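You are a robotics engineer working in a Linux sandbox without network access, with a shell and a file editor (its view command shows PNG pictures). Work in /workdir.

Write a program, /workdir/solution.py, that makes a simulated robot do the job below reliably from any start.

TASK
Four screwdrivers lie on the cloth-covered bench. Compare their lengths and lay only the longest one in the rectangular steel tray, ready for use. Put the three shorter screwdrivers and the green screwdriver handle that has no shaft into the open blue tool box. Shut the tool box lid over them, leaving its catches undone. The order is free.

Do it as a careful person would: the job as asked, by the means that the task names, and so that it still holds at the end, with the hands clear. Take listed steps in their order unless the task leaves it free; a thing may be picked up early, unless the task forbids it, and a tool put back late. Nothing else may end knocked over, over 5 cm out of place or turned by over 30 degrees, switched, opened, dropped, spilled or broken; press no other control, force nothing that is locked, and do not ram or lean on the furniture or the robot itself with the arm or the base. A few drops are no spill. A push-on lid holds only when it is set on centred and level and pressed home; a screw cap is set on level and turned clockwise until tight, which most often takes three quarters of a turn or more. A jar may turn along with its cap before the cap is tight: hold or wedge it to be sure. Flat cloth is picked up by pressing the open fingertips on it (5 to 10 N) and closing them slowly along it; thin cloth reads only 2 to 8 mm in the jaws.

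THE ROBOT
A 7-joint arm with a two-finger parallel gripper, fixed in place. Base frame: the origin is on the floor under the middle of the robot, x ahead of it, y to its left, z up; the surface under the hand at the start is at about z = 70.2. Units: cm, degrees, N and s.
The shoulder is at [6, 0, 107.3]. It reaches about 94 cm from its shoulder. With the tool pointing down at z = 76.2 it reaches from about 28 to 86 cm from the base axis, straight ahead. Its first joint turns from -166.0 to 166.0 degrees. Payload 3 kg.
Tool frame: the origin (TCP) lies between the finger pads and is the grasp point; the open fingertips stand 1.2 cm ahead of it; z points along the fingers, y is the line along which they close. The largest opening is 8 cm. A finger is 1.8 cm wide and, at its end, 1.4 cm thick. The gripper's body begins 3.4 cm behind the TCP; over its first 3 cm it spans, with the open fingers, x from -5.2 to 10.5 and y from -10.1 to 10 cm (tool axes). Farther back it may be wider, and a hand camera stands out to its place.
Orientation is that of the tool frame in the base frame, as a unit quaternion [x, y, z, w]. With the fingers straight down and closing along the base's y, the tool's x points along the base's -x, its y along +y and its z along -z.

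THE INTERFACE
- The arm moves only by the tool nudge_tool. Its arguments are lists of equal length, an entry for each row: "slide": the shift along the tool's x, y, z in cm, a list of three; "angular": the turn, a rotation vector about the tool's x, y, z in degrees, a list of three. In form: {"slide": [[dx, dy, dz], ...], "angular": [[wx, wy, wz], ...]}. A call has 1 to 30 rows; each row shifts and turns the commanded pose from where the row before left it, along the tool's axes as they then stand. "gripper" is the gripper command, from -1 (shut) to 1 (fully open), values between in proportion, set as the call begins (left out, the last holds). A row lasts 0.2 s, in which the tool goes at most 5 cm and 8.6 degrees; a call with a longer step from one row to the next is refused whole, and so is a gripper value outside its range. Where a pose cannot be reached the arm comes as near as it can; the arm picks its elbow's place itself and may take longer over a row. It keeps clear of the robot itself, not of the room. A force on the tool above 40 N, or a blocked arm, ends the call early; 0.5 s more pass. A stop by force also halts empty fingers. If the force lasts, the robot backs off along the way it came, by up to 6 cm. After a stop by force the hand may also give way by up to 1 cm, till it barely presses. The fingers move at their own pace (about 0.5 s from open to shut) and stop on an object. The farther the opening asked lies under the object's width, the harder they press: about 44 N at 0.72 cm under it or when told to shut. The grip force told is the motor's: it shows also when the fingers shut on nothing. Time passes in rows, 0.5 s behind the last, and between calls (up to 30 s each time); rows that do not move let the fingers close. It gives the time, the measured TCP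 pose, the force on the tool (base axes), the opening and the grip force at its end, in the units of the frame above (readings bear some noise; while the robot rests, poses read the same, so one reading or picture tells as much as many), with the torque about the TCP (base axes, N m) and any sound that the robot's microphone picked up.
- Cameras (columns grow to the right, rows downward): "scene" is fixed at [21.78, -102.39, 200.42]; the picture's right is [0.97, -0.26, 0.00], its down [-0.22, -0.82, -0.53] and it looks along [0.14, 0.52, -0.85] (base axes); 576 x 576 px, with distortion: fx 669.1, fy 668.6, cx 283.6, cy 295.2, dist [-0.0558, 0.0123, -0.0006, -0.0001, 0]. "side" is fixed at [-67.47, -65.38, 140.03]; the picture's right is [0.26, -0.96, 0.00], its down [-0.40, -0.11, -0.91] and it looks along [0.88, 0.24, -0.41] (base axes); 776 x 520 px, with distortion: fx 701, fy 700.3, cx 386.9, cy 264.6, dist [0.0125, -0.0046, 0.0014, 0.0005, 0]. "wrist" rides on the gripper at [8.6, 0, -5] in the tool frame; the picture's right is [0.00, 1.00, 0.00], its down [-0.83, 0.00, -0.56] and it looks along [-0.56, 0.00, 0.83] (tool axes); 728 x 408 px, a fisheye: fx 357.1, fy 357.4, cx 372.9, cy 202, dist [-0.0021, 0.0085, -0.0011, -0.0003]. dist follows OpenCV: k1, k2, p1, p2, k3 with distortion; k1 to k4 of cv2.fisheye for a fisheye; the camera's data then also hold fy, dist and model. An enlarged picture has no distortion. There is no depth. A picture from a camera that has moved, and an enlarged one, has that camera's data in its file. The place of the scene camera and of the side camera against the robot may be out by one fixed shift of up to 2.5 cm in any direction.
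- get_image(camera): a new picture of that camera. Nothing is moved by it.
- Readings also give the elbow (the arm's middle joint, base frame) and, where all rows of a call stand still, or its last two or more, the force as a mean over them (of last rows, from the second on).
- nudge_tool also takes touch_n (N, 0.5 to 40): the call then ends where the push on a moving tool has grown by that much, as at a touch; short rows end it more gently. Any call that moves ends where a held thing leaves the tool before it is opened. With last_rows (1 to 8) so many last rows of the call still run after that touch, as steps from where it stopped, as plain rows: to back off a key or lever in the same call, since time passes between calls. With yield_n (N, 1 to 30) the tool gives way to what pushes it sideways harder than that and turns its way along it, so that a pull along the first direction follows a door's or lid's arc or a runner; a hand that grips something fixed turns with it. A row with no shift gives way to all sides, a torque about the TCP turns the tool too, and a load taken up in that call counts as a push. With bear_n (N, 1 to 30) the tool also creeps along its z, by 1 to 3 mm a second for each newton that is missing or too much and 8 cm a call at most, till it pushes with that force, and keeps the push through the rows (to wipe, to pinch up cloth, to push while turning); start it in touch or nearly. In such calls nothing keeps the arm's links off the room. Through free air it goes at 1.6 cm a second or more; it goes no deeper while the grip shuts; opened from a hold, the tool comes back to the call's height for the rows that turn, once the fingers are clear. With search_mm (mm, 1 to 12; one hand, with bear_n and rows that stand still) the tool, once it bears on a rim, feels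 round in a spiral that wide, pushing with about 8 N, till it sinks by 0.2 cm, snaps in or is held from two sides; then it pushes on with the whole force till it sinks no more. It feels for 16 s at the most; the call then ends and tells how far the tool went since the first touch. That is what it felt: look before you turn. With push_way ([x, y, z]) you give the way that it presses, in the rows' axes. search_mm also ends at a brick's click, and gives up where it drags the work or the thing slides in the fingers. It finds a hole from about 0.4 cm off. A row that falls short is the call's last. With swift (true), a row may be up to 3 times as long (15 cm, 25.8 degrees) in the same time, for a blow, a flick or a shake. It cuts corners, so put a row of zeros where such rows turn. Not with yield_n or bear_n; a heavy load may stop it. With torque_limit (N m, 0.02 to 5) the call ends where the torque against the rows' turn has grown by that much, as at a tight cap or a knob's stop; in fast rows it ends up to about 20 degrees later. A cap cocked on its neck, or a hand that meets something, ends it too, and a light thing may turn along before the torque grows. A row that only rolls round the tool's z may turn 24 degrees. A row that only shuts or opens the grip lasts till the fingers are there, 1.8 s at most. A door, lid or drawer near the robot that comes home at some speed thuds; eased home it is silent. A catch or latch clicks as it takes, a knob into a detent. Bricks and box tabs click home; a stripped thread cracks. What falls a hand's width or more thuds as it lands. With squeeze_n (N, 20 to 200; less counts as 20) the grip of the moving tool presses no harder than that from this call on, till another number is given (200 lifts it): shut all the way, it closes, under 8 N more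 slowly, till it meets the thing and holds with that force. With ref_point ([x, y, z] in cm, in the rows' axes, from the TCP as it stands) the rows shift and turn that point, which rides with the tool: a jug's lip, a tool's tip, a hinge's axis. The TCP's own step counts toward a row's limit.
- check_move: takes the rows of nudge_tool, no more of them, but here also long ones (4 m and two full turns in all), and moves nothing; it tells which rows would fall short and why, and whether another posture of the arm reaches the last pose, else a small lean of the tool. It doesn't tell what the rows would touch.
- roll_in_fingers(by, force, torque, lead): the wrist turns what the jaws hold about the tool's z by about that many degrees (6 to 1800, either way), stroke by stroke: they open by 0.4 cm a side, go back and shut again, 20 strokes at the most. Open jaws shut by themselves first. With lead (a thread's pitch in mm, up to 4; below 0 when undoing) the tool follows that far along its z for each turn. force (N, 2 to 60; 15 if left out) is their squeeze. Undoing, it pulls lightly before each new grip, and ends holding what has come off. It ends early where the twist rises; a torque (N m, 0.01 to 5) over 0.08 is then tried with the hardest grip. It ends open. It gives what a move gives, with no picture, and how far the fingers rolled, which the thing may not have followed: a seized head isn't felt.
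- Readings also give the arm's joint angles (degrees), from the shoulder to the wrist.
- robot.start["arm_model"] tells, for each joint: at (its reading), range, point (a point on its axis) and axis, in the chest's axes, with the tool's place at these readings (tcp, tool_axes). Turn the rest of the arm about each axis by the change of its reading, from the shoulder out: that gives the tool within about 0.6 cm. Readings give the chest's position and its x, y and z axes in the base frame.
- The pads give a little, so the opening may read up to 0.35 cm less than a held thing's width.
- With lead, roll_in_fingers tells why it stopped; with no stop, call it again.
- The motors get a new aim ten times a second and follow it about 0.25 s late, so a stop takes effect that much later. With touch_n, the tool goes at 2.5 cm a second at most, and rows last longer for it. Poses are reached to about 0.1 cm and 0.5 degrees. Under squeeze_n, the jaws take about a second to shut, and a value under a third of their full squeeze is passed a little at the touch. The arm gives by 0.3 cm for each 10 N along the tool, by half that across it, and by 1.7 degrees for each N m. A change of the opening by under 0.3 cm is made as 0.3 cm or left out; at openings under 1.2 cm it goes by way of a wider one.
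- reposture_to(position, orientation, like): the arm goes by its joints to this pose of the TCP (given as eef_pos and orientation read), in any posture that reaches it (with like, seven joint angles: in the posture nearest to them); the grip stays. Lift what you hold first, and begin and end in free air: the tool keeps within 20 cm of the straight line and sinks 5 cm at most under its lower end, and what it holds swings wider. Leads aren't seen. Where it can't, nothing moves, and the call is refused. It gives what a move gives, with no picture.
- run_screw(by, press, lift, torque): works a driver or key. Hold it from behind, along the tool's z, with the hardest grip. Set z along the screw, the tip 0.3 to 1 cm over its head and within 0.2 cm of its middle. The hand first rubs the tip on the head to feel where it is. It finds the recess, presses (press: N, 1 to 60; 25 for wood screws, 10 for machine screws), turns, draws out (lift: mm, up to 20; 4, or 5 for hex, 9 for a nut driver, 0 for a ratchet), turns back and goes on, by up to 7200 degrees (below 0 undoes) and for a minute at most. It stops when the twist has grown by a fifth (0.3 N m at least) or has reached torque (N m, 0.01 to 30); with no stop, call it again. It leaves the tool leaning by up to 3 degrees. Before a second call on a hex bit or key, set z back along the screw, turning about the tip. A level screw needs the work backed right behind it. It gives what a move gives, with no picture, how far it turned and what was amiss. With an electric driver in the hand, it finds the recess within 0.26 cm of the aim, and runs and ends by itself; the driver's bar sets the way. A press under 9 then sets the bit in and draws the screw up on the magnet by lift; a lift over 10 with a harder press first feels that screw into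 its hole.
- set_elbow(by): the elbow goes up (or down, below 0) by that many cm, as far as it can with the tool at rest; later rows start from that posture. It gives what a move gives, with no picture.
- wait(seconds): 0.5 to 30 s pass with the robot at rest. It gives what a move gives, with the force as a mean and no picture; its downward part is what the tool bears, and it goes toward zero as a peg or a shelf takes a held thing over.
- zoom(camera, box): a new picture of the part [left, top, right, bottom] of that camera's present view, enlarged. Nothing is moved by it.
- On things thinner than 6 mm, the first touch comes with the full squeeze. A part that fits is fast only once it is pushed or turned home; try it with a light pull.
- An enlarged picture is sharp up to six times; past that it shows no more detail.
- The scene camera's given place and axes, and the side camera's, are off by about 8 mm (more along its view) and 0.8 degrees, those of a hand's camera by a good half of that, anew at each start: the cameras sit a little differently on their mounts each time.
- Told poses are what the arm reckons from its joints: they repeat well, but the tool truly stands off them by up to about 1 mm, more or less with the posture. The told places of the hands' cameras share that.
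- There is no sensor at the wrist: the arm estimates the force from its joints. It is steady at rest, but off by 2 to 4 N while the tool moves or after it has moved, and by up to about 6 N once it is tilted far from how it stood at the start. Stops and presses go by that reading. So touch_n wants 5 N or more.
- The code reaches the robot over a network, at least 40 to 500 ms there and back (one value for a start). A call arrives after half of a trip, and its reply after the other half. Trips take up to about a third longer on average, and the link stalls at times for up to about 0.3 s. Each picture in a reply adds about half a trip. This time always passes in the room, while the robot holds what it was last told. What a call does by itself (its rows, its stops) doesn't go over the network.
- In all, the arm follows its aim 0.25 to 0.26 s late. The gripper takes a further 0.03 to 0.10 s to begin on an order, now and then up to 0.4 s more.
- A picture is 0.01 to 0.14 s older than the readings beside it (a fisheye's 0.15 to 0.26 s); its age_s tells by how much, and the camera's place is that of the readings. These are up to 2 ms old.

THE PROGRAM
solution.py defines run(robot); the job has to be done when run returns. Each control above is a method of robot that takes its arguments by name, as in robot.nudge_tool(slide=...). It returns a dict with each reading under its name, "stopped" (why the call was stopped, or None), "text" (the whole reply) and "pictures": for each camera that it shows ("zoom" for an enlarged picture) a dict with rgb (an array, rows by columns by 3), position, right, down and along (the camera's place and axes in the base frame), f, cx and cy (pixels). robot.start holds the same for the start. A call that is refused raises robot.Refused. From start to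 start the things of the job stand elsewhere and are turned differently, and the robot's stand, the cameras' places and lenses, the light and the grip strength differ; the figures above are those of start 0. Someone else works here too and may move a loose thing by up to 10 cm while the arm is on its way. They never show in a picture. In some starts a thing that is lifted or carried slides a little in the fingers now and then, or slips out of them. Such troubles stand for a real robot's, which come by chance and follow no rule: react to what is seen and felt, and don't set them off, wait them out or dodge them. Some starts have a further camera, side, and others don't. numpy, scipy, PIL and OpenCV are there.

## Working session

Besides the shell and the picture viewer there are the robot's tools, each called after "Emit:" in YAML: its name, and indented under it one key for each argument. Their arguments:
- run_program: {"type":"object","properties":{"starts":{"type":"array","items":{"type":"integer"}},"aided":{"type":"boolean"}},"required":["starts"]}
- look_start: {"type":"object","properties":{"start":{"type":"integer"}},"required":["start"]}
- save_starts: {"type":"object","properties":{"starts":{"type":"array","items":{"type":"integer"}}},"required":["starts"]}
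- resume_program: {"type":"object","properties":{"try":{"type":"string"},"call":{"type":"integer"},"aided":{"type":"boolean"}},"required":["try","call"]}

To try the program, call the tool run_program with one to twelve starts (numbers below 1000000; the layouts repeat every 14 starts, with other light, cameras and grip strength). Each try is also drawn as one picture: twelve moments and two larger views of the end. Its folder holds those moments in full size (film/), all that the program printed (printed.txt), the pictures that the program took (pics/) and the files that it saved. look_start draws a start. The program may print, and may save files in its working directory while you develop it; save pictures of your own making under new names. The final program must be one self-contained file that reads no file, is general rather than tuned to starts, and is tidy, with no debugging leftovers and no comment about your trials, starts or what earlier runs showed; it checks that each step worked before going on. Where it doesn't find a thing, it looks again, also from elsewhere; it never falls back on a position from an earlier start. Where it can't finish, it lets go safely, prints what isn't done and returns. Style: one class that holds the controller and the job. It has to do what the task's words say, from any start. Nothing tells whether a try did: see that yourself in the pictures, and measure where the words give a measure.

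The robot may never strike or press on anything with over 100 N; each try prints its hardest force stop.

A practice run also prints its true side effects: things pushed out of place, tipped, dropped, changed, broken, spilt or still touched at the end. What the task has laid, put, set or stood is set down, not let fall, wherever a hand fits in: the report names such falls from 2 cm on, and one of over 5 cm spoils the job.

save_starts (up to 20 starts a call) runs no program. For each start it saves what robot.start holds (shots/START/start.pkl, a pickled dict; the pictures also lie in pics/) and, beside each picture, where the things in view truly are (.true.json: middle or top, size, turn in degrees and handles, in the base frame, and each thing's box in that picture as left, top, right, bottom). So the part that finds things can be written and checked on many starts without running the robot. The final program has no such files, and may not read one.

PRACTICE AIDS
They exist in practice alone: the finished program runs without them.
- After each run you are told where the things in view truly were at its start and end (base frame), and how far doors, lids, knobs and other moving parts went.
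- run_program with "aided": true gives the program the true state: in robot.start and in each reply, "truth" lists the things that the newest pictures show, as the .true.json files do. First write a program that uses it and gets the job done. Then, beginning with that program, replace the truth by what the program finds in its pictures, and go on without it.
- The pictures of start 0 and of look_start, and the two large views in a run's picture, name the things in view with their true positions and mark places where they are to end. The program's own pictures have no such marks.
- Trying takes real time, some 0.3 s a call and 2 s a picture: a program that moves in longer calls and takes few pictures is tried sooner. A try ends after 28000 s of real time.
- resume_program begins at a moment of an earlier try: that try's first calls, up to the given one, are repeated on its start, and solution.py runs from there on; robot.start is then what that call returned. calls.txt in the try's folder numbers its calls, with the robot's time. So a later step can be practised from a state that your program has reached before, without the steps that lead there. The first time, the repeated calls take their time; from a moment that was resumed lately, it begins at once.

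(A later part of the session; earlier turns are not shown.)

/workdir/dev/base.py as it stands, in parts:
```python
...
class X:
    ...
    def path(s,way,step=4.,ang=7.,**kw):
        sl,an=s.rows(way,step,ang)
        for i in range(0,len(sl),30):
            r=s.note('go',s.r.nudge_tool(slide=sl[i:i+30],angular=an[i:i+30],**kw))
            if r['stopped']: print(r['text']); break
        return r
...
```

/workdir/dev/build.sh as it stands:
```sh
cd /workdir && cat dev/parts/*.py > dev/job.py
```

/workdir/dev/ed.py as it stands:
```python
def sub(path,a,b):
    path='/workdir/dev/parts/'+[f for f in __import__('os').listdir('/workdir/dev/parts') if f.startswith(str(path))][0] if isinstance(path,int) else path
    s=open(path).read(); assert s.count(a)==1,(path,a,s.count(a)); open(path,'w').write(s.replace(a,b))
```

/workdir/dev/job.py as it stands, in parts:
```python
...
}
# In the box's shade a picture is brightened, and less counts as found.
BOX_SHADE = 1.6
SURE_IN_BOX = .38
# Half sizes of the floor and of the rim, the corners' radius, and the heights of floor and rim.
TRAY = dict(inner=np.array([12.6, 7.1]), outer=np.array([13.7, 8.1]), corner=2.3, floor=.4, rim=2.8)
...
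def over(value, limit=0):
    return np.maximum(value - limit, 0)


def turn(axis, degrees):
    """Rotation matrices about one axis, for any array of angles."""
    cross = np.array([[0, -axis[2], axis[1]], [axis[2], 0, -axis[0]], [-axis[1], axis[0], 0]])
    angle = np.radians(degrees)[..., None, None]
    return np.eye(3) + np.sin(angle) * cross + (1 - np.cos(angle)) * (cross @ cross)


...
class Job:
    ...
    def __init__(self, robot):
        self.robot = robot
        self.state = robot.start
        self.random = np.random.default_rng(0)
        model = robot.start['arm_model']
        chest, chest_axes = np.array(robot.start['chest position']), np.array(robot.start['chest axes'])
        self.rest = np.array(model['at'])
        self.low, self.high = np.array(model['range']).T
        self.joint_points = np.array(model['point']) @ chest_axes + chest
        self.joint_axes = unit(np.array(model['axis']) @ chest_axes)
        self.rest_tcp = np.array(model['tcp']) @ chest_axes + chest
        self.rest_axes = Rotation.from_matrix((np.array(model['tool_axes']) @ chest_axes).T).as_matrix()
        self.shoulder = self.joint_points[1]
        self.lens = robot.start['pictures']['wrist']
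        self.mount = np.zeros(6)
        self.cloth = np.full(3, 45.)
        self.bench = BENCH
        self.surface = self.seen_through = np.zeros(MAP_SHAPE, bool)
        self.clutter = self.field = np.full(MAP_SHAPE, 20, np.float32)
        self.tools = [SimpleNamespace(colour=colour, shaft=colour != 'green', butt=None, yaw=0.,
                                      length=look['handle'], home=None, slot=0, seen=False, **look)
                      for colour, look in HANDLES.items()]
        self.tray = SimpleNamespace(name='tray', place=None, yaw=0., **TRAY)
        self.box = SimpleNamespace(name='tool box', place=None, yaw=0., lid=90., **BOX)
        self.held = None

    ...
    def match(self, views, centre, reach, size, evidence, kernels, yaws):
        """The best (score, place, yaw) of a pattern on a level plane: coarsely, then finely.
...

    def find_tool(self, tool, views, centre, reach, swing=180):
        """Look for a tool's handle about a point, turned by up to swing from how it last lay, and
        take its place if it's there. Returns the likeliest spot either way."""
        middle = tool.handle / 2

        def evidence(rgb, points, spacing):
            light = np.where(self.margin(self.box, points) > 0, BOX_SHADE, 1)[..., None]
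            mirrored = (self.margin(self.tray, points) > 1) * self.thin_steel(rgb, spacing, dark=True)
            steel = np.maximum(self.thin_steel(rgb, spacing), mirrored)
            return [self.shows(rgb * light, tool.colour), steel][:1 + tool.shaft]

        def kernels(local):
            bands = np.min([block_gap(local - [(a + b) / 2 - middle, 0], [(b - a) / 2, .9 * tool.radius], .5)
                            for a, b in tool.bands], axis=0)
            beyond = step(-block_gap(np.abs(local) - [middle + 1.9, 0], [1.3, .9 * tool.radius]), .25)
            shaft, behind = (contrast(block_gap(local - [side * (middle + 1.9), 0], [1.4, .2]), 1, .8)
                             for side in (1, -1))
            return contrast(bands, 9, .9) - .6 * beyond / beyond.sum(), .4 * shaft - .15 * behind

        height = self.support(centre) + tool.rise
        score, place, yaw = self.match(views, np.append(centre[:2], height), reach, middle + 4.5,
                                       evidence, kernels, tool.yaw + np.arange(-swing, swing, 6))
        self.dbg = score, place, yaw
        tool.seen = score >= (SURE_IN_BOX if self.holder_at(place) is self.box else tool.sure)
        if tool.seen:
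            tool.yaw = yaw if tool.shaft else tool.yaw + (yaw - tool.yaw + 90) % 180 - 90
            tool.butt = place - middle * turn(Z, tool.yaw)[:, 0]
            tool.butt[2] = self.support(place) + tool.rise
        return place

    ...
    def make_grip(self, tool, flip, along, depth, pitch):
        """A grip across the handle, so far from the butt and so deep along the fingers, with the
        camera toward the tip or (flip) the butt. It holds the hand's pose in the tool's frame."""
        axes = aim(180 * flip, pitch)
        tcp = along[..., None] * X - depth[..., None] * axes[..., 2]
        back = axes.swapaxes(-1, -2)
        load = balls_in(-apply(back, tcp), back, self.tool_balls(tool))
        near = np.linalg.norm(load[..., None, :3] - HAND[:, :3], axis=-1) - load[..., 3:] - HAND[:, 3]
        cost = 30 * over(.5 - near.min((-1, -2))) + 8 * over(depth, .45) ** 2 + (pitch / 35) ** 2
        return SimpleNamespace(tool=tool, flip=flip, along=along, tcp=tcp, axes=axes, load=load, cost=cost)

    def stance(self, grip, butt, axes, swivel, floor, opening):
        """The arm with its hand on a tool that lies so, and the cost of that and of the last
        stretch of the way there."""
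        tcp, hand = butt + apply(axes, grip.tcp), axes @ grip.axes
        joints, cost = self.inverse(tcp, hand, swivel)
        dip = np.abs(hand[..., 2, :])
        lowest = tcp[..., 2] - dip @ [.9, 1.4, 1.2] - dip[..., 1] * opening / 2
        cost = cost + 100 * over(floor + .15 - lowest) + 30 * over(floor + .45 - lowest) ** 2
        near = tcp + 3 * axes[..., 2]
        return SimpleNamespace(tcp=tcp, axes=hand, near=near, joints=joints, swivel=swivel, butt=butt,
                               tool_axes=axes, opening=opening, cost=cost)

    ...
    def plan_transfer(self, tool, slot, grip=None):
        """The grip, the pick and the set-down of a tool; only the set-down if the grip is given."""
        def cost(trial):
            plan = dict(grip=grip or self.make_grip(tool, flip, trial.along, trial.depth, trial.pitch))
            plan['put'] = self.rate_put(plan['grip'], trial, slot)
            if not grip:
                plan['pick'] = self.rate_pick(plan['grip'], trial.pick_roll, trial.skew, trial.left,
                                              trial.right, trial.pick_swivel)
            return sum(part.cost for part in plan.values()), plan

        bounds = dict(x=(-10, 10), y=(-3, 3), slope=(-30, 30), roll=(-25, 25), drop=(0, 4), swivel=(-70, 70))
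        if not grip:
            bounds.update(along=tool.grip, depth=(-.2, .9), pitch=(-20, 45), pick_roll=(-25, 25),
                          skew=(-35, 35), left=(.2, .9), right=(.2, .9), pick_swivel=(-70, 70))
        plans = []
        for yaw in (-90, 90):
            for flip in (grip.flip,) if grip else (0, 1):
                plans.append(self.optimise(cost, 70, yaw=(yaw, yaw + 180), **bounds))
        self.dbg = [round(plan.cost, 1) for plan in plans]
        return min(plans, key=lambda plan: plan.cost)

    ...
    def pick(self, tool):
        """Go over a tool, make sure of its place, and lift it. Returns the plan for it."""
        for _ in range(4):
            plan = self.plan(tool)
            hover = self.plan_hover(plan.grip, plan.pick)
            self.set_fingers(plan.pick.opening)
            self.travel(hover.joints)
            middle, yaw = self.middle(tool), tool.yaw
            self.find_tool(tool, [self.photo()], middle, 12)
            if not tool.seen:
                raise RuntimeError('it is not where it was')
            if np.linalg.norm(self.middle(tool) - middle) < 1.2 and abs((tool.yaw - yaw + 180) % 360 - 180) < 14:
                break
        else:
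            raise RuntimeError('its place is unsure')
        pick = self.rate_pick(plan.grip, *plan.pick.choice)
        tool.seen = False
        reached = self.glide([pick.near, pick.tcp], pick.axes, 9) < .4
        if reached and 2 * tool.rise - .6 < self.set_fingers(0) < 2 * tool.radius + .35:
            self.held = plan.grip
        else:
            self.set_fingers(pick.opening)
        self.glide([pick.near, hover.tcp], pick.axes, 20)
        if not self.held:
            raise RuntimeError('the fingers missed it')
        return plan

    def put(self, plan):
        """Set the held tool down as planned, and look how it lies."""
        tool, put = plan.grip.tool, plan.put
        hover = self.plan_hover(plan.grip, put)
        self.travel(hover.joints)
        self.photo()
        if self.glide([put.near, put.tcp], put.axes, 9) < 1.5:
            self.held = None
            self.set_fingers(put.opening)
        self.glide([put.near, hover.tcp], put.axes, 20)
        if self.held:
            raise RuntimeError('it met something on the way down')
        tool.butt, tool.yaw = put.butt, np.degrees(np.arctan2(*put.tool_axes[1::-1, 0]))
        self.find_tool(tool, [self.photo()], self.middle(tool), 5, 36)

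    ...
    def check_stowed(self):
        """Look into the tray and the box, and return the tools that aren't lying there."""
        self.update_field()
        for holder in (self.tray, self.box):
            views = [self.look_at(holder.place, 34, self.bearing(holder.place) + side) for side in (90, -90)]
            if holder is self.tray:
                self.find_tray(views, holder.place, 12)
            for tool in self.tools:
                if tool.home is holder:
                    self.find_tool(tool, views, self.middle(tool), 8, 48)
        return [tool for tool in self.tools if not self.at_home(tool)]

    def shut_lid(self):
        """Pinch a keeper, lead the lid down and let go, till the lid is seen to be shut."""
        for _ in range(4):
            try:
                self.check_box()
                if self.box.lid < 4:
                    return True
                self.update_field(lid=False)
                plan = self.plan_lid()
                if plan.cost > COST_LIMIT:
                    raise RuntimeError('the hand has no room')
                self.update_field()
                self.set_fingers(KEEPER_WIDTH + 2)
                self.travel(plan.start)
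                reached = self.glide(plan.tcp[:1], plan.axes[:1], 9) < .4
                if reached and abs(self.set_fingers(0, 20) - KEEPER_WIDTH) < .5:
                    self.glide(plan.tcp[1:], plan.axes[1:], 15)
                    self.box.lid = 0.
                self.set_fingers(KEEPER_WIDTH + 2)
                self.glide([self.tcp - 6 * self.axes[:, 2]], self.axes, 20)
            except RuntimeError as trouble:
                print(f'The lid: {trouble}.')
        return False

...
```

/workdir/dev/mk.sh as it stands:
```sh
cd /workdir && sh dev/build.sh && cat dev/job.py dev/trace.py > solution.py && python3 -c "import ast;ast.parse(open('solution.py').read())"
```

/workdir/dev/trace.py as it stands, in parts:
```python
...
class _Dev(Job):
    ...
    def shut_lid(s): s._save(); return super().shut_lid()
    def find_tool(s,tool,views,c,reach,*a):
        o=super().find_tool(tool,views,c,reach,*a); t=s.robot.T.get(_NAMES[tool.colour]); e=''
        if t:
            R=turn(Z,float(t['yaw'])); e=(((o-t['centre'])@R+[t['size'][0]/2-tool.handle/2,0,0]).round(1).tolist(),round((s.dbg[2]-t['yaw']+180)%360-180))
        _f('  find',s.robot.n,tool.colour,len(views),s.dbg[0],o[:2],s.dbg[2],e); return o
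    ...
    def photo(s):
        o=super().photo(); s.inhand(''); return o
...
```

```bash
cd /workdir; cat > /tmp/e1.py <<'E'
import sys; sys.path.insert(0,'/workdir/dev')
from ed import sub
sub(1,"""# In the box's shade a picture is brightened, and less counts as found.
BOX_SHADE = 1.6
SURE_IN_BOX = .38
""","""# In the box's shade a picture is brightened, and less counts as found. So it does where expected.
BOX_SHADE = 1.6
SURE_IN_BOX = .4
AS_EXPECTED = .12
""")
sub(2,"home=None, slot=0, seen=False, **look)","home=None, slot=0, seen=False, laid=False, **look)")
sub(4,'''    def find_tool(self, tool, views, centre, reach, swing=180):
        """Look for a tool's handle about a point, turned by up to swing from how it last lay, and
        take its place if it's there. Returns the likeliest spot either way."""
        middle = tool.handle / 2
''','''    def match_tool(self, tool, views, centre, reach, swing):
        """The best match of a tool's handle about a point, turned by up to swing from how it lay."""
        middle = tool.handle / 2
''')
sub(4,'''        score, place, yaw = self.match(views, np.append(centre[:2], height), reach, middle + 4.5,
                                       evidence, kernels, tool.yaw + np.arange(-swing, swing, 6))
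        self.dbg = score, place, yaw
''','''        return self.match(views, np.append(centre[:2], height), reach, middle + 4.5,
                          evidence, kernels, tool.yaw + np.arange(-swing, swing, 6))

    def find_tool(self, tool, views, centre, reach, expected=False):
        """Look for a tool about a point, and take its place if it's there. Returns the likeliest
        spot either way."""
        score, place, yaw = self.match_tool(tool, views, centre, reach, 180)
        if expected:
            near = self.match_tool(tool, views, centre, 4, 36)
            if near[0] + AS_EXPECTED > score:
                score, place, yaw = near[0] + AS_EXPECTED, *near[1:]
        self.dbg = score, place, yaw
''')
sub(4,"tool.butt = place - middle * turn(Z, tool.yaw)[:, 0]","tool.butt = place - tool.handle / 2 * turn(Z, tool.yaw)[:, 0]")
sub(5,"+ 8 * over(depth, .45) ** 2 + (pitch / 35) ** 2","+ 6 * depth + 10 * over(depth, .5) ** 2 + (pitch / 35) ** 2")
sub(5,"100 * over(floor + .15 - lowest) + 30 * over(floor + .45 - lowest) ** 2","100 * over(floor + .03 - lowest) + 30 * over(floor + .2 - lowest) ** 2")
sub(5,"depth=(-.2, .9)","depth=(-.35, .9)")
sub(7,"self.find_tool(tool, [self.photo()], middle, 12)","self.find_tool(tool, [self.photo()], middle, 12, expected=True)")
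sub(7,"self.find_tool(tool, [self.photo()], self.middle(tool), 5, 36)","self.find_tool(tool, [self.photo()], self.middle(tool), 10, expected=True)")
sub(7,"self.find_tool(tool, views, self.middle(tool), 8, 48)","self.find_tool(tool, views, self.middle(tool), 12, expected=True)")
sub(7,"if self.box.lid < 4:","if self.box.lid < 6:")
sub('/workdir/dev/trace.py',"def find_tool(s,tool,views,c,reach,*a):\n        o=super().find_tool(tool,views,c,reach,*a)","def find_tool(s,tool,views,c,reach,**a):\n        o=super().find_tool(tool,views,c,reach,**a)")
E
python3 /tmp/e1.py; sh dev/mk.sh; ls dev/parts; grep -n "def sweep" dev/parts/*
```

```text
1_head.py
2_init.py
3_see.py
4_find.py
5_plan.py
6_move.py
7_job.py
dev/parts/7_job.py:3:    def sweep(self, bearings):
```

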